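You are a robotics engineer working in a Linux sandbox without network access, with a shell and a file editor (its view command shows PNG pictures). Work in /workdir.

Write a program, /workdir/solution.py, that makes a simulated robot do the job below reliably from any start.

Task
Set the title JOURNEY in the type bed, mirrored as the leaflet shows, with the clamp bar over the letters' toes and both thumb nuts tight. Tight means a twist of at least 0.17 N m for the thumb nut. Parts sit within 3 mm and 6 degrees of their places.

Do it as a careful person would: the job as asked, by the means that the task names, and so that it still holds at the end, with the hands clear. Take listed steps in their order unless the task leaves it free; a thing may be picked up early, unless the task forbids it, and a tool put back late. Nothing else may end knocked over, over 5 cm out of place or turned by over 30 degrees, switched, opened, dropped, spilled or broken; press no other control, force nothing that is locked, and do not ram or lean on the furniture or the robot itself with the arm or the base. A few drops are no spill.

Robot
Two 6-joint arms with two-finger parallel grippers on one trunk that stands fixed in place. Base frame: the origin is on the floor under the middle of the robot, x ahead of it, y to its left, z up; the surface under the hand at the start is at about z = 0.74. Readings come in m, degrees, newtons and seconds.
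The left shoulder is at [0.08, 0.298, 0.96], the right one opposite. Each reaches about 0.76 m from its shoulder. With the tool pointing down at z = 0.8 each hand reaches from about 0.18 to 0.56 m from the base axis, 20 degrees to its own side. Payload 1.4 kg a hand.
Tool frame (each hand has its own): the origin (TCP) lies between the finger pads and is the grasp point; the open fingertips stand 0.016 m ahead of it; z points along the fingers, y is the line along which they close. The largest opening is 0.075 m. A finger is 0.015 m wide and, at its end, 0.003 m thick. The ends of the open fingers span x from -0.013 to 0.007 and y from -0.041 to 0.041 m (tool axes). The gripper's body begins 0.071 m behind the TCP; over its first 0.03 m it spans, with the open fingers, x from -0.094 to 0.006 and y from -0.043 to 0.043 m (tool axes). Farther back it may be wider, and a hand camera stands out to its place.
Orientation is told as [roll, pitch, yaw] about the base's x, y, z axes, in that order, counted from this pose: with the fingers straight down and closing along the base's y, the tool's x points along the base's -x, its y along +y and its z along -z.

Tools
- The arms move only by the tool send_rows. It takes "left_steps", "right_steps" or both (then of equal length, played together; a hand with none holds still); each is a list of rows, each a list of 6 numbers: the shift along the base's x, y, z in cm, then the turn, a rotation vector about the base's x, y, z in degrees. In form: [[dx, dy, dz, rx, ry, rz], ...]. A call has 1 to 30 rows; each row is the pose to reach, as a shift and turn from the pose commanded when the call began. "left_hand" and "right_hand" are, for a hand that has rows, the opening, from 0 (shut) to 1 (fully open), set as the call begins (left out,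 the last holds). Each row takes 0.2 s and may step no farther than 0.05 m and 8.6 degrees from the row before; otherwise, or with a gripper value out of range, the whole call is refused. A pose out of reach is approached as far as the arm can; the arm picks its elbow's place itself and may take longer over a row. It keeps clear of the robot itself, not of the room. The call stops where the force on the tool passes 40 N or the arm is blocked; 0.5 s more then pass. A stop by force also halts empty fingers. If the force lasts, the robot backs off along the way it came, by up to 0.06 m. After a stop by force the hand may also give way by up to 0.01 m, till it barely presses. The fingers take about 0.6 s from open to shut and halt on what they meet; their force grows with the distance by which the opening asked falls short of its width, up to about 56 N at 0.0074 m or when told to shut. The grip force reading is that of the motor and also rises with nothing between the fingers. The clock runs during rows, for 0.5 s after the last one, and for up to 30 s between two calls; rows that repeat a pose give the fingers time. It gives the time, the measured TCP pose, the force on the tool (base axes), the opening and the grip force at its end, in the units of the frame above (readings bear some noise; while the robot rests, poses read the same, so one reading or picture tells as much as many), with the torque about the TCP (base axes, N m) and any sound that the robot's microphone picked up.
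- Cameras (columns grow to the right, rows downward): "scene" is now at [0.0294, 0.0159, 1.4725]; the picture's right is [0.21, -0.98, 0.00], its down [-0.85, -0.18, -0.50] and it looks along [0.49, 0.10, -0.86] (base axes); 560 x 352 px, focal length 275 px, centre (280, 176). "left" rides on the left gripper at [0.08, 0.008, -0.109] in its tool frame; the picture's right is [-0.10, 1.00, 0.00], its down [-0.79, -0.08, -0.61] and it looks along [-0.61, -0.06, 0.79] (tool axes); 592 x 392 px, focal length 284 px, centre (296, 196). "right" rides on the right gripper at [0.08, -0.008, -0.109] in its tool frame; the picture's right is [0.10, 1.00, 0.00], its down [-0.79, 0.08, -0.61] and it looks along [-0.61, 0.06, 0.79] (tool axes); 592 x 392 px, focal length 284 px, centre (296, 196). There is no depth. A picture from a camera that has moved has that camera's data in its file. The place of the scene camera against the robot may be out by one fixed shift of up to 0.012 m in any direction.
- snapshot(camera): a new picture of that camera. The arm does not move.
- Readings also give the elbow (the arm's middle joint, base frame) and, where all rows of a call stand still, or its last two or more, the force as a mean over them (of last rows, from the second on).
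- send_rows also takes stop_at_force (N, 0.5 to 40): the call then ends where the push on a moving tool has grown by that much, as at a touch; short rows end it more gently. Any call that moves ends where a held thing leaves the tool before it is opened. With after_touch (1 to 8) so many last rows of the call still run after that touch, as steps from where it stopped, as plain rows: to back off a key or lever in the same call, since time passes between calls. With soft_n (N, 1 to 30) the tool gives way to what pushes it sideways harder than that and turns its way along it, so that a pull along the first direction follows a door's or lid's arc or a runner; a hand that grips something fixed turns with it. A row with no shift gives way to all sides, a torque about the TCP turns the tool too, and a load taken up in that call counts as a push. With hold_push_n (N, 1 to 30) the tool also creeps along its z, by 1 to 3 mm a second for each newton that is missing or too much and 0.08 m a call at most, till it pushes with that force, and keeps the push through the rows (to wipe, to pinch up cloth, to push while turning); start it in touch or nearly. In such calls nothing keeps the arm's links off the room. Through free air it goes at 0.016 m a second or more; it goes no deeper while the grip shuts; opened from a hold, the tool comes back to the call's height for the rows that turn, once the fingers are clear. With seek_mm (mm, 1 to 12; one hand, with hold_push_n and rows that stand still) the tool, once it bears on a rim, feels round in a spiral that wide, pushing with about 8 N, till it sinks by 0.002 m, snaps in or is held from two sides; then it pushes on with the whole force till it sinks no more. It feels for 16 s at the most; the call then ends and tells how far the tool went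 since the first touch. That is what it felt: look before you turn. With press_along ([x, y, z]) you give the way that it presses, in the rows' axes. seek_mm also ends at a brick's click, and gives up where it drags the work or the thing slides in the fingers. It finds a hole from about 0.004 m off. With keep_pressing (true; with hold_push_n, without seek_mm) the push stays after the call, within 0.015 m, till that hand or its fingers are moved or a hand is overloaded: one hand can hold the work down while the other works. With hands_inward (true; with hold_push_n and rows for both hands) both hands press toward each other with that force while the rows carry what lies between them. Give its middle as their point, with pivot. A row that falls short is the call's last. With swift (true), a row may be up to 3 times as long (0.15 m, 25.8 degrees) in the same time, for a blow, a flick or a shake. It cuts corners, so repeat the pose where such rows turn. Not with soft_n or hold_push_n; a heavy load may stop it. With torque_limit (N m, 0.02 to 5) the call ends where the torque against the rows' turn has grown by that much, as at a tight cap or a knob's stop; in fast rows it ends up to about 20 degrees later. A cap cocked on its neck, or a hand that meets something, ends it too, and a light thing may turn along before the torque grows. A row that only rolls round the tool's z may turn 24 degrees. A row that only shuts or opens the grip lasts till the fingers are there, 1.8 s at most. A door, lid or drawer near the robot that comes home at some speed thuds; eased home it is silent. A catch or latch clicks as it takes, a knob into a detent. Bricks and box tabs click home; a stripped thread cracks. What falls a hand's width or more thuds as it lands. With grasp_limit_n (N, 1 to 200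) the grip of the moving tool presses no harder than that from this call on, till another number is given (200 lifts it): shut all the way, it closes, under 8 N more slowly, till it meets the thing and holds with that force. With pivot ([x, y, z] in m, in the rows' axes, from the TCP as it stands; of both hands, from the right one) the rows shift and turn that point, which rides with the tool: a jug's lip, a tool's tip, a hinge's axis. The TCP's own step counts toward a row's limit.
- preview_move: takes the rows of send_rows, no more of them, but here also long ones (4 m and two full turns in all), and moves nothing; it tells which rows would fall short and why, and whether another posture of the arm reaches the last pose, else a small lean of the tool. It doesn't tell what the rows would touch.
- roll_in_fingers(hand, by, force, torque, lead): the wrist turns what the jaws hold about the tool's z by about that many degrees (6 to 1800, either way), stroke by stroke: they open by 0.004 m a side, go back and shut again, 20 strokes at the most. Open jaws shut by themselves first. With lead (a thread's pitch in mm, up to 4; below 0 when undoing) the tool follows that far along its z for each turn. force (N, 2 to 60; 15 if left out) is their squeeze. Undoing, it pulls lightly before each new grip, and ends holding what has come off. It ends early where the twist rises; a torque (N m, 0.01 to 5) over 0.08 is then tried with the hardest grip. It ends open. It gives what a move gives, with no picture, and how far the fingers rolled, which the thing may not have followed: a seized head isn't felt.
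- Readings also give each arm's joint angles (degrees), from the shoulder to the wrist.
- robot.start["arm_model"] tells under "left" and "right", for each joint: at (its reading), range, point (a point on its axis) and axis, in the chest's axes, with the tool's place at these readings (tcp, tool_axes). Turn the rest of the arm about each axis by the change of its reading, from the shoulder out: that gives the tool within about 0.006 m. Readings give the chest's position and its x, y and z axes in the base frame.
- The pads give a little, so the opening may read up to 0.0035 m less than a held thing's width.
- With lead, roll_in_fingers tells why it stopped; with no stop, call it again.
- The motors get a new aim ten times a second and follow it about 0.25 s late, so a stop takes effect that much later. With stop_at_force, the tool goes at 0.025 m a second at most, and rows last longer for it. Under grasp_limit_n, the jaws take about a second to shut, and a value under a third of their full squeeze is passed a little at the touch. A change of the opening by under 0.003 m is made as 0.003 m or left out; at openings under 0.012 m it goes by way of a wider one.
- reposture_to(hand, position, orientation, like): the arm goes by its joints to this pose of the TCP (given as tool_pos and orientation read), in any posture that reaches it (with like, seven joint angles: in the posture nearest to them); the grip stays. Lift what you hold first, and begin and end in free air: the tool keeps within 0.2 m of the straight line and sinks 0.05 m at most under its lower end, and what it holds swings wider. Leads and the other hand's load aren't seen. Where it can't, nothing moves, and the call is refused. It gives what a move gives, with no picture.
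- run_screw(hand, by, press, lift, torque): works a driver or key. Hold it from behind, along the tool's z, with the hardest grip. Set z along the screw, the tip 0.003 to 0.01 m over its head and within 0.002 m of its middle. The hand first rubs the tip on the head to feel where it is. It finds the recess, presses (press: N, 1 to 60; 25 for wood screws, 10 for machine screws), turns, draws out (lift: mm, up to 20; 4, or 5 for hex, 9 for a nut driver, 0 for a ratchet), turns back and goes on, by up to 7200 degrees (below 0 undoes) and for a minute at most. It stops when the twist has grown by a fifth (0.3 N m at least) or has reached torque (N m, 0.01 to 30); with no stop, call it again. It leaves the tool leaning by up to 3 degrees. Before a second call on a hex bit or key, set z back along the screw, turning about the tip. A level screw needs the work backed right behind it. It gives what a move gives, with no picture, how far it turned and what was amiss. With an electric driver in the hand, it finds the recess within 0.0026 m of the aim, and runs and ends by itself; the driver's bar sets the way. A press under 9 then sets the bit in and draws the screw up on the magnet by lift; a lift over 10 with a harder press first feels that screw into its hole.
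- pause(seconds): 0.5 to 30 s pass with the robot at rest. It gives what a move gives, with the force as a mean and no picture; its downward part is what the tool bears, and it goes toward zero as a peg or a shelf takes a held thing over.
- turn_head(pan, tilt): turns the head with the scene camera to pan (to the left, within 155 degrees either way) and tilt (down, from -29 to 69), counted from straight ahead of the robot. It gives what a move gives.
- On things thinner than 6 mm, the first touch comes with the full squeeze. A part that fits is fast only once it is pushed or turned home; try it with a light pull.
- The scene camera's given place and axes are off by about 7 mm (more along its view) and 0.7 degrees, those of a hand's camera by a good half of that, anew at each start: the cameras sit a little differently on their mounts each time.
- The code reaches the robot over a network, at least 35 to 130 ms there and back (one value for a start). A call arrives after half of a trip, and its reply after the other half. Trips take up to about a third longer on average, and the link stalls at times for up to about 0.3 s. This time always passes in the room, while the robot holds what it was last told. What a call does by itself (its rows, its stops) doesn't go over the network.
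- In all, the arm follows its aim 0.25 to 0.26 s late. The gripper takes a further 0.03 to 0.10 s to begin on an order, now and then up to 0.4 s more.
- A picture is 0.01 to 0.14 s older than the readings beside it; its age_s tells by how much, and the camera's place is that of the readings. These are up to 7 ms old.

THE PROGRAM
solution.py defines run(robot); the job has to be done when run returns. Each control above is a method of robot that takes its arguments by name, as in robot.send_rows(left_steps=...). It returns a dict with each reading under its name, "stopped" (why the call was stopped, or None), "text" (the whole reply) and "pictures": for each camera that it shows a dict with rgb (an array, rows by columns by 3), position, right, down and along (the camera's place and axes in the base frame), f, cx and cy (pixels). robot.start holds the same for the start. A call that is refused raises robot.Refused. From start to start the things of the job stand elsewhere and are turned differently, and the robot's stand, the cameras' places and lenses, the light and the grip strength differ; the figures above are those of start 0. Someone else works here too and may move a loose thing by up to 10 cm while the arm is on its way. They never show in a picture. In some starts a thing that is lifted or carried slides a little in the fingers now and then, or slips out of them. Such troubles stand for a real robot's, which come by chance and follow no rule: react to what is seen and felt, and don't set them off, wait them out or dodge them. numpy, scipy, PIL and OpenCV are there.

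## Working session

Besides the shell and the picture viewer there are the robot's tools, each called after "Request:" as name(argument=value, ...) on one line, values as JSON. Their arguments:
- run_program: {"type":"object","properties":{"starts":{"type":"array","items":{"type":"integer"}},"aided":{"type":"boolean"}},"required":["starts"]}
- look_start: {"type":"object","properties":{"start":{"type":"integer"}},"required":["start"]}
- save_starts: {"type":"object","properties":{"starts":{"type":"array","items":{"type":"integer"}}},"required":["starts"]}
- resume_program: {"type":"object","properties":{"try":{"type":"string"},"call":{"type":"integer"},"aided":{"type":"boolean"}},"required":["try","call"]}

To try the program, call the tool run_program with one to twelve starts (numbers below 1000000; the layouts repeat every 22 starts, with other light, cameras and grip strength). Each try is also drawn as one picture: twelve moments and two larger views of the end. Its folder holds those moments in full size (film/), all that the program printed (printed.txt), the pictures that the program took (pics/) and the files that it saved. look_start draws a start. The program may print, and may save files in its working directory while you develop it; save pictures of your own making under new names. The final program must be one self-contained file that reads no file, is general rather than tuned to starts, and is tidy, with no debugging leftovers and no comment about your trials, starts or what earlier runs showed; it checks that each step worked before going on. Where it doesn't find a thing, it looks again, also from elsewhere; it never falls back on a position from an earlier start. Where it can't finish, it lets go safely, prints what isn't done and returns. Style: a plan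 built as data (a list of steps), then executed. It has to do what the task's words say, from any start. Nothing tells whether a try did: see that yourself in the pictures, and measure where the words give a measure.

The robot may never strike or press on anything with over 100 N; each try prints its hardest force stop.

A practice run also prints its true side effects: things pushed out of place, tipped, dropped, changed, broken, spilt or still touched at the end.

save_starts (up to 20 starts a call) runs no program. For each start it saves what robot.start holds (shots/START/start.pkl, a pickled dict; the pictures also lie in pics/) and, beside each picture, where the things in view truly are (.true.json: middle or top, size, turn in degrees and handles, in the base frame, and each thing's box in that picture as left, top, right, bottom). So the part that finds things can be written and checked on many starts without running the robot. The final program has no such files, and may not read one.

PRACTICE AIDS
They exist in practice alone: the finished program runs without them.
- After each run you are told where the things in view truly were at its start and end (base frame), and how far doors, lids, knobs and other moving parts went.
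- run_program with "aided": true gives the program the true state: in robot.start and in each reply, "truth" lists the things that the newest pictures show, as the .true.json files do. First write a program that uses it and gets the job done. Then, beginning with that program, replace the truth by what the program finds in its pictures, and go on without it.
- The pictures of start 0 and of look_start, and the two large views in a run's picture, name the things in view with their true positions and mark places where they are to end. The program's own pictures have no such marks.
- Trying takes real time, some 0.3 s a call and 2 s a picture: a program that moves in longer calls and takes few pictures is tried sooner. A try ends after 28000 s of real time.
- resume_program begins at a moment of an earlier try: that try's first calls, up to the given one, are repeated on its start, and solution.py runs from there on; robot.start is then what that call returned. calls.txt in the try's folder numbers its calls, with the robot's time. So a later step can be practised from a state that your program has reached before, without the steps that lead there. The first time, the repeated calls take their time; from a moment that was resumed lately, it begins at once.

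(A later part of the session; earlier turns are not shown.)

```bash
cd /workdir && cat src/f_overview.py src/g_finding.py src/h_bench.py
```

```text
# ---------------------------------------------------------------- the table as the scene camera shows it

def round_kernel(radius):
    return cv2.getStructuringElement(cv2.MORPH_ELLIPSE, (2 * radius + 1, 2 * radius + 1))


def opened(mask, radius):
    return cv2.morphologyEx(mask.astype(np.uint8), cv2.MORPH_OPEN, round_kernel(radius)) > 0


def largest_patch(mask):
    labels, _ = ndimage.label(mask)
    return labels == 1 + np.bincount(labels.ravel(), minlength=2)[1:].argmax()


class Overview:
    """Rough places of the bed and the boards, the spots where small things lie, and where the free table ends."""

    CELL, CORNER = 3.0, np.array([186.0, -720.0])
    CELLS = np.insert(np.moveaxis(np.mgrid[:235, :480], 0, -1) * CELL + CORNER, 2, TABLE + 4, -1)

    def __init__(self, picture, error):
        axes = np.array([picture["right"], picture["down"], picture["along"]]).T
        self.view = View(picture, error @ pose(axes, 1000 * np.array(picture["position"])))
        x, y = self.CELLS[..., 0], self.CELLS[..., 1]
        logs = np.log(sample(self.view.colour, self.view.pixels(self.CELLS)) + 1)
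        logs -= np.median(logs[(x > 240) & (x < 600) & (np.abs(y) < 450)], 0)
        warmth, light = logs[..., 0] - logs[..., 2], logs.mean(-1)
        smooth = ndimage.gaussian_gradient_magnitude(light, 1) < 0.022
        plain = opened(self.view.shows(self.CELLS) & smooth & (np.abs(warmth) < 0.16) & (light > -0.6), 3)
        hull = cv2.convexHull(cv2.findNonZero(largest_patch(plain).astype(np.uint8)))
        table = cv2.fillConvexPoly(np.zeros(plain.shape, np.uint8), hull, 1) > 0
        wood, dark = table & (warmth > 0.25), table & (warmth < 0.25) & (light < -0.55)
        self.things, covered = [], np.zeros(plain.shape, bool)
        for name, mask in (("bed", dark), *((board, wood) for board in BOARDS)):
            for thing in self.rectangles(mask & ~covered, name):
                self.things.append(thing)
                covered |= thing.distance(self.CELLS) < 20
        labels, _ = ndimage.label(opened(~largest_patch(plain | covered), 12))
        beyond = np.isin(labels, np.r_[labels[-1], labels[:, 0], labels[:, -1]]) & (labels > 0)
        self.room = self.CELL * (3 + ndimage.distance_transform_edt(~beyond) - ndimage.distance_transform_edt(beyond))
        cells = self.CELLS[opened(wood, 1) & (self.room > 6) & (x > 220)]
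        _, groups = np.unique(cells // 30, axis=0, return_inverse=True)
        self.spots = np.array([cells[groups == group].mean(0) + (0, 0, 10) for group in set(groups)]).reshape(-1, 3)

    def rectangles(self, mask, name):
        """This flat, four-sided thing where it covers the mask best, if it does so anywhere."""
        size = np.ptp(SHAPES[name].corners[:, :2], axis=0)
        coarse = cv2.blur(mask.astype(np.float32), (2, 2))[::2, ::2]
        around = np.moveaxis(np.mgrid[-27:28, -27:28], 0, -1) * 2 * self.CELL
        found = []
        for turn in range(0, 180, 3):
            outside = (np.abs(around @ rz(turn)[:2, :2]) - size / 2).max(-1)
            template = np.where(outside < 0, 1, -0.7 * (outside < 15)) / (outside < 0).sum()
            match = cv2.filter2D(coarse, -1, template.astype(np.float32), borderType=cv2.BORDER_CONSTANT)
            found.append((match.max(), turn, *np.unravel_index(match.argmax(), match.shape)))
        match, turn, row, column = max(found)
        guesses = [move(*self.CELLS[2 * row, 2 * column, :2], TABLE) @ rz(turn + quarter) for quarter in (0, 90)]
        fits = self.view.search(SHAPES[name], guesses, disc(9, 1.5), belief((0.1, 0.1, 3), (6, 6, 0.1)), 2, (2, 1, 1))
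        return [Thing(name, level(fits[0].pose, TABLE))] if match > 0.45 else []

    def room_at(self, points):
        """How far places are from whatever stands tall at the table's back, or from the table's end."""
        cells = np.round((points[..., :2] - self.CORNER) / self.CELL).astype(int)
        return self.room[tuple(np.moveaxis(np.clip(cells, 0, np.subtract(self.room.shape, 1)), -1, 0))]

# ---------------------------------------------------------------- finding things in a hand camera's picture

FLAT = belief((0.5, 0.5, 4), (8, 8, 2))         # how well the pose of a thing is known that lies flat
ASKEW = belief(6, 4)
DOUBTFUL, SURE = 0.55, 0.72                     # the scores from which a fit is noted, and believed
WINDOW = np.insert(np.moveaxis(np.mgrid[-11:12, -11:12], 0, -1).reshape(-1, 2) * 1.5, 2, 0, 1)
GLYPH_TURNS = list(itertools.product(WIDTHS, range(0, 360, 10)))


@functools.cache
def glyph_templates():
    """For each letter and turn: which points of the window lie on its face, and the pattern of ink there."""
    faces, patterns = [], []
    for name, turn in GLYPH_TURNS:
        points = at(rz(-turn), WINDOW)[:, :2]
        face = (np.abs(points) < (WIDTHS[name] / 2 - 0.5, HALF_DEPTH - 0.5)).all(1)
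        ink = SHAPES[name].marks[0].inked(points)
        faces.append(face)
        patterns.append(unit(face * (ink - ink[face].mean())))
    return np.array(faces, np.float32).T, np.array(patterns, np.float32).T


def laid_flat(name, frame):
    """The nearest pose in which this thing can rest on a level top, and how many degrees away that is."""
    upwards = np.array([rest[2, :3] for rest in RESTS[name]])
    if name == "nut":
        upwards = np.c_[np.outer(length(upwards[:, :2]), unit(frame[2, :2])), upwards[:, 2]]
    upward = frame[:3, :3] @ upwards[(upwards @ frame[2, :3]).argmax()]
    off = math.degrees(math.acos(min(1.0, upward[2])))
    middle = move(*at(frame, SHAPES[name].middle))
    return middle @ lean(math.degrees(math.atan2(upward[1], upward[0])), -off) @ inv(middle) @ frame, off


class Finder:
    """Looks for the loose things in one view, given the flat things that they may lie on."""

    def __init__(self, view, flat_things, overview, thorough=False):
        self.view, self.flat, self.overview, self.thorough = view, flat_things, overview, thorough

    def cells(self):
        cells = np.insert(np.moveaxis(np.mgrid[-130:131, -130:131], 0, -1) * 2.0 + self.view.eye[:2], 2, 0, -1)
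        cells[..., 2] = ndimage.uniform_filter(floor_at(cells, self.flat), 7) + 12
        return cells

    def peaks(self, mask, radius, least):
        """Places over the table at which a disc of this radius is well filled by the mask, the fullest first."""
        kernel = round_kernel(radius // 2).astype(np.float32)
        filled = sample(mask.astype(np.float32) * self.view.free, self.view.pixels(self.cells))
        filled *= (self.overview.room_at(self.cells) > 0) & (self.cells[..., 0] > 205)
        filled = cv2.GaussianBlur(cv2.filter2D(filled, -1, kernel / kernel.sum()), (0, 0), 2)
        tops = (filled == ndimage.maximum_filter(filled, 11)) & (filled > least)
        spots = self.cells[tops][np.argsort(-filled[tops])]
        return [spot for spot in spots if self.view.has(spot, 9)]

    def grounded(self, name, frame):
        """Slides a pose along the line of sight until it rests on what is under it; also gives the trust in it."""
        laid, off = laid_flat(name, frame)
        middle, corners = at(frame, SHAPES[name].middle), at(frame, SHAPES[name].corners)
        may_lean = self.thorough or np.ptp(floor_at(middle + (corners - middle) * 1.2, self.flat)) > 0
        frame, trust = (frame, ASKEW) if may_lean and off > (2 if name == "bar" else 9) else (laid, FLAT)
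        middle, corners = at(frame, SHAPES[name].middle), at(frame, SHAPES[name].corners)
        lowest = corners[:, 2].min()
        bearing = middle + (corners - middle) * 0.3 if trust is FLAT else corners[corners[:, 2] < lowest + 3]
        drop = lowest - np.sort(floor_at(bearing, self.flat))[len(bearing) // 2]
        return move(*(middle - self.view.eye) * drop / (self.view.eye[2] - middle[2])) @ frame, trust

    def fitted(self, name, frame, trust, reaches=(2, 1.5, 1, 1)):
        shape = SHAPES[name]
        fit = self.view.fit(shape, frame, trust, reaches)
        mark = shape.mark_facing(at(inv(fit.pose), self.view.eye))
        ink = self.view.ink_match(mark, fit.pose) - (0.75 if name == "nut" else 0.55) if mark else 0
        unlikely = 0.06 * (laid_flat(name, fit.pose)[1] > 4)
        score = fit.score + 0.12 if name == "bar" else fit.score * min(1.0, fit.shown / 0.8) + 0.5 * ink
        return Thing(name, fit.pose, score, fit.evidence * (1 - unlikely) + 120 * ink)

    def refined(self, name, frame):
        return self.fitted(name, *self.grounded(name, frame))

    def best_of(self, guesses, radius, keep):
        """Scans (name, pose) guesses, fits the most promising ones and gives the best two, refined."""
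        shifts = disc(radius, 1.5)
        rough = []
        for name, frame in guesses:
            frame, trust = self.grounded(name, frame)
            rough.append((*self.view.scan(SHAPES[name], frame, shifts, 60), name, trust))
        rough.sort(key=lambda entry: -entry[1])
        fits = ranked(self.fitted(name, frame, trust, (3, 2, 2, 1.5, 1)) for frame, _, name, trust in rough[:keep])
        return ranked(self.refined(thing.name, thing.pose) for thing in fits[:2])

    def leans_at(self, spot):
        """How a thing there may lean on the edge of something flat."""
        around = disc(18, 3)
        heights = floor_at(spot + around, self.flat)
        uphill = (heights - heights.mean()) @ around
        return [lean(math.degrees(math.atan2(uphill[1], uphill[0])), -20)] if np.ptp(heights) > 3 else []

    def read_letter(self, spot):
        """The letters that may stand or lean face up about this spot, going by the pattern of ink."""
        faces, patterns = glyph_templates()
        middles, guesses = disc(16.5, 1.5), []
        for leaning in [move()] + self.leans_at(spot):
            plane = move(*spot) @ leaning @ move(z=11)
            colour = sample(self.view.colour, self.view.pixels(at(plane, middles[:, None] + WINDOW)))
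            ink = colour[..., 2] - 1.5 * colour[..., 0]
            ink -= ink.mean()
            match = ink @ patterns / np.sqrt(np.maximum(ink ** 2 @ faces - (ink @ faces) ** 2 / faces.sum(0), 1))
            names = []
            for index in np.argsort(-match.max(0))[:12]:
                name, turn = GLYPH_TURNS[index]
                if name not in names and len(names) < 3 and match[:, index].max() > 0.45:
                    names.append(name)
                    face = plane @ move(*middles[match[:, index].argmax()])
                    guesses += [(name, face @ rz(turn + flip) @ move(z=-FACE))
                                for flip in ((0, 180) if name in "ONS" else (0,))]
        return self.best_of(guesses, 3, 8)

    def tumbled(self, name, spot, rotations, radius=7.5, keep=8):
        middle = SHAPES[name].middle
        return self.best_of([(name, move(*spot - at(turn, middle)) @ turn) for turn in rotations], radius, keep)

    def letter_at(self, spot):
        found = self.read_letter(spot)
        if not found or found[0].score < 0.85:
            leans = [move()] + ([lean(toward, 22) for toward in range(0, 360, 60)] if self.thorough else [])
            blocks = self.tumbled("letter 20 wide", spot, [leaning @ rz(turn) @ rest for leaning in leans
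                                                           for turn in range(0, 360, 15) for rest in RESTS["J"][1:]])
            found += [thing for block in blocks for thing in self.readings(block)]
        return ranked(found)[0]

    def readings(self, block):
        """What an unread letter may be: one of any width, or if its face shows, of any name."""
        shows = SHAPES["O"].mark_facing(at(inv(block.pose), self.view.eye))
        upper_side = round(block.pose[2, 0]) / 2
        return [self.refined(name, block.pose @ move(upper_side * (LETTERS[block.name] - LETTERS[name])))
                for name in (LETTERS if shows else UNREAD)]

    def nut_at(self, spot):
        found = self.tumbled("nut", spot, [move(), ry(180)])
        if found[0].score < 0.85:
            askew = [rz(turn) @ ry(slope) for slope in (22, 48, 68, 90, 112, 135, 158) for turn in range(0, 360, 20)]
            found += self.tumbled("nut", spot, askew, 3, len(askew))
        return ranked(found)[0]

    def bar_at(self, knob):
        guesses = [move(*self.view.on_plane(self.view.pixels(knob), TABLE + height + 20)) @ rz(turn) @ ry(pitch)
                   @ move(z=-20) for height, pitch in ((0, 0), (8, 0), (6, 4), (6, -4)) for turn in range(0, 180, 3)]
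        return self.refined("bar", self.view.search(SHAPES["bar"], guesses, disc(4, 2), ASKEW, 4)[0].pose)

    def again(self, thing, others):
        """A known thing, looked for close to where it was; it stays believed if it shows there at all."""
        finder = Finder(self.view.behind(others), self.flat, self.overview, self.thorough)
        same = finder.best_of([(thing.name, thing.pose)], 7.5, 1)[0]
        if same.score < SURE:
            nods = [nudge(thing.pose, change) for change in 5 * np.r_[np.eye(3, 6), -np.eye(3, 6)]]
            same = finder.best_of([(thing.name, frame) for frame in [same.pose] + nods], 7.5, 7)[0]
        same.evidence *= 1.15 if thing.name == "nut" else 1.04
        if same.score > DOUBTFUL and thing.score >= SURE:
            same.score = max(same.score, SURE)
        rivals = [finder.nut_at(thing.middle)] if thing.name == "nut" else []
        return ranked([same] + (finder.readings(same) if thing.name in UNREAD else rivals))[0]

    def things(self, known):
        """Everything loose that shows in the view, apart from the known things."""
        red, green, _ = np.moveaxis(np.log(self.view.colour), -1, 0)
        knob = red - green > 0.6
        brass = (self.view.colour[..., 1] - 17) > 2.6 * (self.view.colour[..., 2] - 17)
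        warm = (self.view.warmth > 0.33) & (self.view.free > 0)
        off_board = self.view.without([thing for thing in self.flat if thing.name in BOARDS]).free > 0
        dim = green < (np.percentile(green[warm & ~off_board], 65) - 0.3 if (warm & ~off_board).any() else 0)
        letter = np.where(off_board, warm, dim & ndimage.maximum_filter(warm, 7))
        letter &= ~ndimage.maximum_filter(knob | brass, 3)
        found = []
        for mask, radius, least, most, thing_at in ((knob, 8, 0.4, 1, self.bar_at), (brass, 12, 0.4, 4, self.nut_at),
                                                    (letter, 12, 0.3, 14, self.letter_at)):
            covers = [thing for thing in known + found if mask is not brass or thing.name == "nut"]
            for spot in self.peaks(mask & (self.view.without(covers).free > 0), radius, least)[:most]:
                if all(thing.distance(spot) > 5 for thing in found if thing.score > SURE):
                    found.append(thing_at(spot))
        return found


# ---------------------------------------------------------------- what is known about the table

def arm_for(name):
    return "left" if name in LETTERS else "right"


def same_place(a, b):
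    return min(a.distance(b.middle), b.distance(a.middle)) < 2


class Bench:
    """The robot's arms and the things on the table, kept up to date from the pictures."""

    def __init__(self, robot):
        self.robot = robot
        self.arms = {side: Arm(robot, side) for side in SIDES}
        self.overview, self.scene_error = None, move()
        self.bed, self.bed_home, self.boards = None, None, []
        self.loose = []         # things lying about
        self.parts = {}         # what has been set on the bed, in the bed's frame
        self.lost = []          # places from which things have gone

    @property
    def flat(self):
        return [self.bed] + self.boards

    @property
    def mounted(self):
        return [Thing(part.name, self.bed.pose @ part.pose) for part in self.parts.values()]

    def on_bed(self, place):
        return floor_at(place, [self.bed]) > TABLE + FEET

    def dismount(self, key):
        """Counts a part as loose again."""
        part = self.parts.pop(key)
        self.loose.append(Thing(part.name, self.bed.pose @ part.pose, SURE))

    def use(self, side):
        """One arm, with the other out of its way."""
        for arm in self.arms.values():
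            if arm.side != side:
                arm.park()
        return self.arms.get(side)

    def scene_picture(self):
        self.use(None)
        self.robot.turn_head(pan=0, tilt=54)
        return self.robot.snapshot(camera="scene")["pictures"]["scene"]

    def clearance(self, points, without=None):
        """For each set of points: how near it comes to the table or anything on it."""
        nearest = points[..., 2] - TABLE
        low = nearest < 50
        for thing in self.flat + self.mounted + [thing for thing in self.loose if thing is not without]:
            near = low & (np.abs(points[..., :2] - thing.middle[:2]).max(-1) < thing.shape.radius + 25)
            nearest[near] = np.minimum(nearest[near], thing.distance(points[near]))
        return nearest.min(-1)

    def crowding(self, points):
        """What it costs to come this near to the leaflet and the box, which lean or end lower down."""
        room = self.overview.room_at(points) + 0.3 * (points[..., 2] - TABLE)
        return np.maximum(0, 20 - room.min(-1)) / 6

    def strain(self, arm, tools, gaps, without=None):
        """What it costs to have the hand at these poses, among the things; inf where it can't be."""
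        costs = arm.strain(tools)
        gaps, open_to_choice = np.broadcast_to(gaps, costs.shape), np.argwhere(np.isfinite(costs))
        for batch in np.array_split(open_to_choice, 1 + len(open_to_choice) // 2000):
            batch = tuple(batch.T)
            points = hand_points(tools[batch], gaps[batch])
            costs[batch] += (squeeze(self.clearance(points, without) - 1, 5) + self.crowding(points)
                             + squeeze(arm.ahead_of_body(tools[batch]), 15))
        return costs

    def room(self, places, without=None):
        """How far places on the table are from everything else, and from the table's edge."""
        places = places * (1, 1, 0) + (0, 0, TABLE + 4)
        return np.min([other.distance(places) for other in self.flat + self.loose if other is not without]
                      + [self.overview.room_at(places), places[..., 0] - 170], 0)

    def free_place(self, arm, thing):
        """A place on the bare table with room to turn this thing over."""
        places = np.array(list(itertools.product(range(260, 480, 12), range(-60, 500, 12), [TABLE])))
        places[:, 1] *= SIDES[arm.side]
        handy = length(places - (340, 170 * SIDES[arm.side], TABLE))
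        return places[(np.minimum(self.room(places, thing), 40 + thing.shape.radius) - 0.15 * handy).argmax()]

    def cramp(self, thing, frames):
        """What it costs to put a thing down at these poses, for the things that it would come near."""
        return np.maximum(0, 8 - self.room(at_each(frames, thing.shape.points[::5]), thing).min(-1)) / 2

    def see_boards(self, view):
        for board in self.boards:
            if view.shows(view.edges_of(board.shape, board.pose)[0]).mean() > 0.2:
                guesses = [board.pose @ rz(turn + quarter) for turn in (-2, 0, 2) for quarter in (0, 90)]
                fit = view.search(board.shape, guesses, disc(24, 2), belief((0.5, 0.5, 1.5), (6, 6, 2)), 3)[0]
                if fit.score > 0.45 and fit.evidence > 0.8 * board.evidence:
                    board.pose, board.evidence = level(fit.pose, TABLE), fit.evidence

    def see_bed(self, view, arm, turns=range(-12, 13, 3)):
        """Brings the bed's pose up to date; it is looked for where it was, and all round in case it has been moved."""
        def best(around, turns, shifts, reaches):
            screens = [Thing(part.name, around @ part.pose) for part in self.parts.values()]
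            screens += [Thing(arm.load.name, arm.tool @ arm.load.pose)] if arm.load else []
            guesses = [level(around, around[2, 3]) @ rz(turn) for turn in turns]
            trust = belief((0.15, 0.15, 2), (5, 5, 1))
            return view.behind(screens).search(self.bed.shape, guesses, shifts, trust, 3, reaches)[0]

        rough = [best(level(self.bed.pose, TABLE), *extent, (4, 3, 2, 2))
                 for extent in (((-2, 0, 2), disc(9, 3)), (turns, disc(120, 3)))]
        fit = ranked(best(fit.pose, (0,), disc(2, 1), (2, 1.5, 1, 1)) for fit in rough)[0]
        if fit.score > BED_SEEN:
            self.bed.pose = fit.pose
        return fit.score > BED_SEEN

    def views_of_bed(self, arm, spot, distance):
        """Pictures of a spot on the bed, from one viewpoint after another; the bed's pose follows them."""
        been = []
        for _ in range(4):
            tools = self.viewpoints(arm, [at(self.bed.pose, spot)], distance)
            crosswise = np.abs(tools[:, :3, 1] @ self.bed.pose[:3, 0]) - tools[:, 2, 2]
            been.append(tools[(crosswise - sum(length(tools[:, :3, 3] - tool[:3, 3]) < 50 for tool in been)).argmax()])
            arm.travel(been[-1])
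            view = arm.view()
            if self.see_bed(view, arm) or self.see_bed(view, arm, range(0, 360, 3)):
                yield view

    def find_bed(self, arm):
        if not next(self.views_of_bed(arm, self.bed.shape.middle, 260), None):
            raise Trouble("the type bed is not to be seen")

    def see_load(self, view, arm):
        """Finds out how the held thing sits in the fingers: it can slide and turn along the pads, or roll if round."""
        def best(turns, rocks, spins):
            guesses = [tool @ ry(turn) @ rx(rock) @ load.pose @ rz(spin)
                       for turn in turns for rock in rocks for spin in spins]
            shifts = disc(9, 1)[:, (0, 2, 1)] @ tool[:3, :3].T
            return view.search(load.shape, guesses, shifts, trust, 4, (3, 2, 2, 1.5, 1, 1))[0]

        tool, load = arm.tool, arm.load
        axes = np.kron(np.eye(2), tool[:3, :3])
        play = {"bar": (1, 6, 3), "nut": (0.5, 6, 3)}.get(load.name, (0.5, 6, 0.5))
        trust = axes @ belief(play, (4, 0.5, 4)) @ axes.T
        fit = best((0, -8, 8, -16, 16), [0], [0])
        if fit.score < SURE - 0.05:
            rolls = ((-3, 0, 3), range(-21, 22, 3)) if load.name == "bar" else ([0], [0])
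            fit = ranked([fit, best(range(-40, 41, 8), *rolls)])[0]
        if fit.score < DOUBTFUL:
            raise Trouble(f"the {load.name} doesn't sit in the fingers as it should")
        load.pose = inv(tool) @ fit.pose

    def look(self, arm, focus=None, thorough=False):
        """Takes a picture and brings the loose things in it up to date, the one in focus in any case."""
        view = arm.view()
        self.see_boards(view)
        finder = Finder(view, self.flat + self.mounted, self.overview, thorough)
        due = [thing for thing in self.loose if thing is focus or view.has(thing.middle, 16)]
        rivals = [finder.again(thing, self.mounted + [other for other in self.loose if other is not thing])
                  for thing in due]
        fresh = []
        for thing in ranked(rivals + finder.things(self.mounted)):
            if thing.score > DOUBTFUL and not any(same_place(thing, other) for other in fresh):
                fresh.append(thing)
        kept = []
        for old in self.loose:
            new = [thing for thing in fresh if same_place(thing, old)]
            if not new and old in due:
                self.lost += [old.middle] if old.score >= SURE else []
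            elif old is not focus and all(thing.score < min(SURE, old.score) for thing in new):
                kept.append(old)
        self.loose = kept + [thing for thing in fresh if not any(same_place(thing, old) for old in kept)]
        return view

    def viewpoints(self, arm, targets, distance):
        tools = np.concatenate([arm.viewpoints(target, distance) for target in targets])
        tools = tools[self.crowding(hand_points(tools)) == 0]
        if not len(tools):
            raise Trouble(f"the {arm.side} camera can't be brought to look there")
        return tools

    def survey(self, arm, spots, enough=lambda: False, thorough=False):
        """Looks at all these spots, with as few pictures as will do."""
        while len(spots) and not enough():
            first = spots[length(spots - spots.mean(0)).argmax()]
            inward = unit(spots.mean(0) - first)
            try:
                tools = self.viewpoints(arm, [first + inward * step for step in (0, 30, 60)], 225)
            except Trouble:
                spots = spots[length(spots - first) > 1]
                continue
            cameras = tools @ arm.mount
            sights = spots - cameras[:, None, :3, 3]
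            x, y, z = np.moveaxis(sights @ cameras[:, :3, :3], -1, 0)
            seen = (np.abs(x) < 0.75 * z) & (y > -0.55 * z) & (y < -0.2 * z) & (length(sights) < 290)
            worth = (1 + len(spots) * (length(spots - first) < 1)) * unit(sights)[..., 2] ** 2
            arm.travel(tools[(seen * worth).sum(1).argmax()], gap=FULL_GAP)
            view = self.look(arm, thorough=thorough)
            spots = spots[[length(spot - first) > 1 and not view.has(spot, 24) for spot in spots]]

    def known(self, name, least=SURE):
        """Loose things of this name, the surest first; then letters that haven't shown their face, by their width."""
        def doubt(thing):
            return -thing.score if thing.name == name else abs(UNREAD[thing.name] - WIDTHS[name]) / 20 + 2 - thing.score
        names = [name, *UNREAD] if name in WIDTHS else [name]
        return sorted((thing for thing in self.loose if thing.name in names and thing.score >= least), key=doubt)

    def find(self, arm, name):
        """What may be this thing: looks where it is in doubt, where something went missing, then all over."""
        def found():
            return bool(self.known(name))

        named = [thing for thing in self.loose if thing.name == name]
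        if all(thing.score < SURE for thing in named):
            self.survey(arm, np.array([thing.middle for thing in named]), thorough=True)
        while self.lost and not found():
            place = self.lost.pop()
            for radius in (40, 120):
                self.survey(arm, disc(radius, 40) + (*place[:2], TABLE + 14), found, radius < 100)
        for thorough in (False, True):
            if not found():
                spots = Overview(self.scene_picture(), self.scene_error).spots
                self.survey(self.use(arm.side), spots[SIDES[arm.side] * spots[:, 1] > -160], found, thorough)
        if not self.known(name, 0.62):
            raise Trouble(f"the {name} is not to be seen")
        return self.known(name) or self.known(name, 0.62)
```

```bash
cd /workdir && cat src/i_grips.py src/j_handling.py
```

```text
# ---------------------------------------------------------------- choosing grips

REGRIP = 2.5        # what it costs to put a thing down and take it anew
PAD = np.array([(x, 0, z) for z in np.arange(TIP - 1, -6, -2) for back, front, _ in [finger_section(z)]
                for x in np.arange(front - 1, back, -2)])


class Grip(typing.NamedTuple):
    """Where the tool is in a thing's frame, and how wide the thing is there; the fields may be arrays of grips."""
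    tool: np.ndarray
    width: np.ndarray
    cost: np.ndarray

    def pick(self, index):
        return Grip(*(field[index] for field in self))


def pinches(shape, lines, width, leans, asides, depths, least_area):
    """The grips that close along the y axes of these frames and leave enough of the pads on the shape."""
    tools = np.array([line @ ry(angle) @ DOWN @ move(aside, 0, depth - TIP)
                      for line in lines for angle in leans for aside in asides for depth in depths])
    area = 4 * np.min([(shape.distance(at_each(tools, PAD + (0, k * (width / 2 - 0.4), 0))) < 0).sum(1)
                       for k in (-1, 1)], 0)
    tools, area = tools[area >= least_area], area[area >= least_area]
    clear = shape.distance(hand_points(tools, width + 5)).min(1)
    costs = 2 * least_area / area + np.maximum(0, 2.3 - clear)
    return Grip(tools, np.full(len(tools), float(width)), costs).pick(clear > 1.4)


@functools.cache
def grips_on(name):
    shape, all_round = SHAPES[name], range(0, 360, 10)
    if name == "bed":
        lines = [move(x, (REAR + REAR_BACK) / 2, FLOOR) @ rz(turn) for x in range(-56, 57, 14) for turn in (0, 180)]
        return pinches(shape, lines, REAR_BACK - REAR, range(-40, 41, 10), [0], (-3, -5, -7), 50)
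    if name == "bar":
        lines = [move(z=19) @ rz(turn) for turn in range(0, 360, 15)]
        return pinches(shape, lines, 2 * KNOB_RADIUS, range(-40, 41, 10), (0, 2), (3, 6), 40)
    if name == "nut":
        lines = [move(z=(HUB_HEIGHT + NUT_HEIGHT) / 2) @ rz(turn) for turn in (0, 180)]
        return pinches(shape, lines, 2 * NUT_RADIUS, all_round, (0, 2), (-1, 1, 3, 5), 36)
    middle = move(z=BODY / 2)
    kinds = ((middle, 2 * HALF_DEPTH, (-3, 0, 3, 6), (-5, -2.5, 0, 3), 70),
             (middle @ rz(90), LETTERS[name], (0, 3), (-2, 1, 4), 70),
             (middle @ rx(90), BODY, (0, 3), (-2, 1, 4), 110),
             (move(0, -TOE / 2, TOE_HEIGHT), 2 * HALF_DEPTH + TOE, (-3, 0, 3), (1, 4, 7), 50))
    return Grip(*map(np.concatenate, zip(*(pinches(shape, [line, line @ rz(180)], width, all_round, *others)
                                           for line, width, *others in kinds))))


def plan_grip(bench, arm, thing, goal_costs):
    """The pose by which to take a thing, the grip, and where to put it down if that grip won't do yet; or None."""
    grips = grips_on(thing.name)

    def costs_at(frames):
        return bench.strain(arm, np.array(frames)[..., None, :, :] @ grips.tool, grips.width + OPENING, thing)

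    frames = thing.alike_poses()
    pick_costs, onward, via = costs_at(frames) + grips.cost, goal_costs, None
    if thing.name in UNREAD or (pick_costs + goal_costs).min() > goal_costs.min() + grips.cost.min() + 1.5 * REGRIP:
        place = bench.free_place(arm, thing)
        slants = [move(), rx(14), rx(-14), ry(14), ry(-14)]
        drops = np.array([[resting(thing.shape, rz(turn) @ slant @ rest, place, TABLE) for slant in slants]
                          for turn in range(0, 360, 45) for rest in RESTS[thing.name][:4]])
        drop_costs = costs_at(drops) + (bench.cramp(thing, drops) + (np.arange(len(slants)) > 0))[..., None]
        for _ in range(3):
            via = drop_costs + (drop_costs[:, 0] + grips.cost + onward).min(1)[:, None, None] + REGRIP
            onward = np.minimum(goal_costs, via.min((0, 1)))
        if thing.name in UNREAD:
            onward = via.min((0, 1))
    spin, best = np.unravel_index((pick_costs + onward).argmin(), pick_costs.shape)
    if np.isinf(pick_costs[spin, best] + onward[best]):
        return None
    if onward[best] == goal_costs[best]:
        return frames[spin], grips.pick(best), None
    return frames[spin], grips.pick(best), drops.reshape(-1, 4, 4)[via[..., best].argmin()]

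# ---------------------------------------------------------------- taking things and putting them down

def take(bench, arm, thing, frame, grip):
    """Takes a thing and lifts it; gives False if at a close look it lies otherwise than was thought."""
    arm.travel(frame @ grip.tool @ move(z=-STANDOFF), gap=grip.width + OPENING)
    bench.look(arm, thing)
    now = min((other for other in bench.loose if other.name == thing.name),
              key=lambda other: length(other.middle - thing.middle), default=None)
    if now is None:
        return False
    turned, seen = min(((length(apart(alike, frame)[:3]), alike) for alike in now.alike_poses()), key=lambda p: p[0])
    tool = seen @ grip.tool
    if turned > 12 or length(now.middle - thing.middle) > 12 or arm.slack(tool) < -2:
        return False
    arm.reach(tool @ move(z=-22), 1.5)
    if not arm.reach(tool):
        raise Trouble(f"something keeps the fingers from the {thing.name}")
    bench.loose.remove(now)
    bench.lost.append(now.middle)
    arm.shut(grip.width)
    arm.load = Thing(thing.name, inv(grip.tool))
    arm.follow([move(z=36) @ arm.tool], 12)
    bench.see_load(arm.view(), arm)
    bench.lost.pop()
    return True


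def put_down(bench, arm, frame):
    name, tool = arm.load.name, frame @ inv(arm.load.pose)
    arm.travel(move(z=20) @ tool)
    arm.reach(move(z=4) @ tool, 2)
    arm.touch_down()
    arm.let_go()
    bench.loose.append(Thing(name, laid_flat(name, frame)[0], SURE))


def put_aside(bench, arm):
    """Puts the held thing down on the bare table, flat if the hand allows."""
    arm.follow([arm.raised(arm.tool)], 15)
    load, place = arm.load, bench.free_place(arm, arm.load)
    ways = [laid_flat(load.name, tool @ load.pose)[0] for tool in (arm.tool, DOWN)] + [DOWN @ load.pose]
    drops = np.array([resting(load.shape, rz(turn) @ way, place, TABLE) for way in ways for turn in range(0, 360, 15)])
    tools = drops @ inv(load.pose)
    costs = np.minimum(bench.strain(arm, tools, arm.gap + OPENING) + np.repeat((0, 2, 10), len(drops) // 3),
                       arm.strain(tools) + 200 + 100 * tools[:, 2, 2])
    put_down(bench, arm, drops[(costs + bench.cramp(load, drops)).argmin()])


def clear_away(bench, thing):
    """Takes a thing by any grip, with whichever hand can get at it, and puts it on the bare table."""
    for side in sorted(SIDES, key=lambda side: side != arm_for(thing.name)):
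        if plan := plan_grip(bench, bench.arms[side], thing, 0 * grips_on(thing.name).cost):
            arm = bench.use(side)
            if take(bench, arm, thing, *plan[:2]):
                put_aside(bench, arm)
            return
    thing.score = DOUBTFUL
    raise Trouble(f"neither hand can get at the {thing.name}")


def fetch(bench, name, goals):
    """Takes a thing so that it can go to one of these poses in the bed, turning it on the table first if need be."""
    def goal_costs(grips, thing):
        tools = bench.bed.pose @ np.array(goals)[:, None] @ grips.tool
        opened, shut = (bench.strain(arm, tools, grips.width + opening, thing) for opening in (OPENING, -3))
        return (opened + np.minimum(shut, opened + 20)) / 2 + unfitness(name, inv(bench.bed.pose) @ tools, grips)

    for _ in range(10):
        arm = bench.use(arm_for(name))
        things = bench.find(arm, name)
        for thing in things:
            costs = goal_costs(grips_on(thing.name), thing).min(0)
            if np.isinf(costs).all():
                raise Trouble(f"the {arm.side} hand can't get to the place for the {name}")
            if plan := plan_grip(bench, arm, thing, costs):
                break
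        else:
            clear_away(bench, things[0])
            continue
        frame, grip, drop = plan
        if take(bench, arm, thing, frame, grip):
            if drop is None:
                return arm, goals[goal_costs(grip.pick(None), thing).argmin()]
            put_down(bench, arm, drop)
    raise Trouble(f"the {name} couldn't be taken the right way up")


def unfitness(name, tools, grips):
    """What it costs to bring a part to its place with the tool at these poses in the bed's frame."""
    along, upright = np.abs(tools[..., 0, 1]), -tools[..., 2, 2]
    if name in LETTERS:
        return np.where(along < 0.1, 8 * (1 - upright), np.inf)
    if name == "bar":
        return 3 * (1 - along) + 8 * (1 - upright)
    return np.where((upright > 0.999) & (np.abs(grips.tool[..., 0, 3]) < 0.5), 1 - along, np.inf)


def held_at(bench, arm):
    """The held part's pose in the bed's frame."""
    return inv(bench.bed.pose) @ arm.tool @ arm.load.pose


def tool_for(bench, arm, frame):
    return bench.bed.pose @ frame @ inv(arm.load.pose)


def hover(bench, arm, goal):
    """Brings the held part to a pose in the bed's frame, going by pictures that show them both."""
    if length(apart(held_at(bench, arm), goal)[3:]) > 30:
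        arm.travel(tool_for(bench, arm, goal))
    for _ in range(5):
        arm.reach(tool_for(bench, arm, goal), 2)
        view = arm.view()
        bench.see_load(view, arm)
        if not bench.see_bed(view, arm):
            bench.find_bed(arm)
            arm.travel(tool_for(bench, arm, goal))
            continue
        miss = apart(held_at(bench, arm), goal)
        if length(miss[3:]) < 3 and length(miss[:3]) < 2:
            return
    raise Trouble(f"the {arm.load.name} couldn't be lined up with the bed")


def work(bench, arm, shifts, step=4):
    """Moves a hand's aim through these shifts along the bed's axes; the soft joints let the part feel its way."""
    aims = [arm.aim]
    for shift in shifts:
        aims += between(aims[-1], move(*bench.bed.pose[:3, :3] @ shift) @ arm.aim, step)
    arm.send(aims[1:] + aims[-1:])


def caught(bench, arm):
    """Whether the held part has sunk into or onto something, so that it can't be pushed from side to side."""
    arm.ease(-1)
    places = [arm.read[:2, 3]]
    for shift in (11, -22, 11):
        work(bench, arm, [(0, shift, 0)], 6)
        places.append(arm.read[:2, 3])
        if spatial.distance.pdist(places).max() > 7.5:
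            return False
    return True


def feel_in(bench, arm, goal, offsets, is_in):
    """Sets the held part down at one offset after another from a pose in the bed's frame, till it sinks in."""
    hover(bench, arm, move(z=18) @ goal)
    for _ in range(3):
        hover(bench, arm, move(z=8) @ goal)
        arm.reach(tool_for(bench, arm, move(z=4) @ goal), 0.8)
        work(bench, arm, [(0, 0, -14)], 3)
        pressed, shift, drifts, top = arm.aim, np.zeros(3), [], 1.0
        for offset in [*sorted(offsets, key=length), None]:
            miss = apart(held_at(bench, arm), goal)[3:]
            if miss[2] < top - 2.3 and length(miss[:2]) < 6 and is_in():
                return
            drifts.append(miss * (1, 1, 0) - shift)
            if offset is not None:
                shift, top = offset - np.mean(drifts, 0), miss[2]
                arm.dab(move(*bench.bed.pose[:3, :3] @ shift) @ pressed, 18)
        arm.follow([move(z=20) @ arm.tool], 8)
    raise Trouble(f"the {arm.load.name} doesn't go into its place")


def withdraw(bench, arm, on_the_spot):
    """Eases a hand, puts down what it still holds, and brings it up clear of the table."""
    arm.rest()
    arm.ease()
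    if arm.load and arm.gap > 8 and not on_the_spot:
        put_aside(bench, arm)
    elif arm.load or arm.tool[2, 3] < TRAVEL_HEIGHT:
        bench.lost += [arm.tool[:3, 3]] if arm.load else []
        if arm.load and arm.gap > 8:
            arm.touch_down()
        arm.let_go()


def recover(bench):
    for arm in bench.arms.values():
        for attempt in range(4):
            try:
                withdraw(bench, arm, attempt > 1)
                break
            except (Trouble, bench.robot.Refused) as trouble:
                print(f"Withdrawing: {trouble}.")
```

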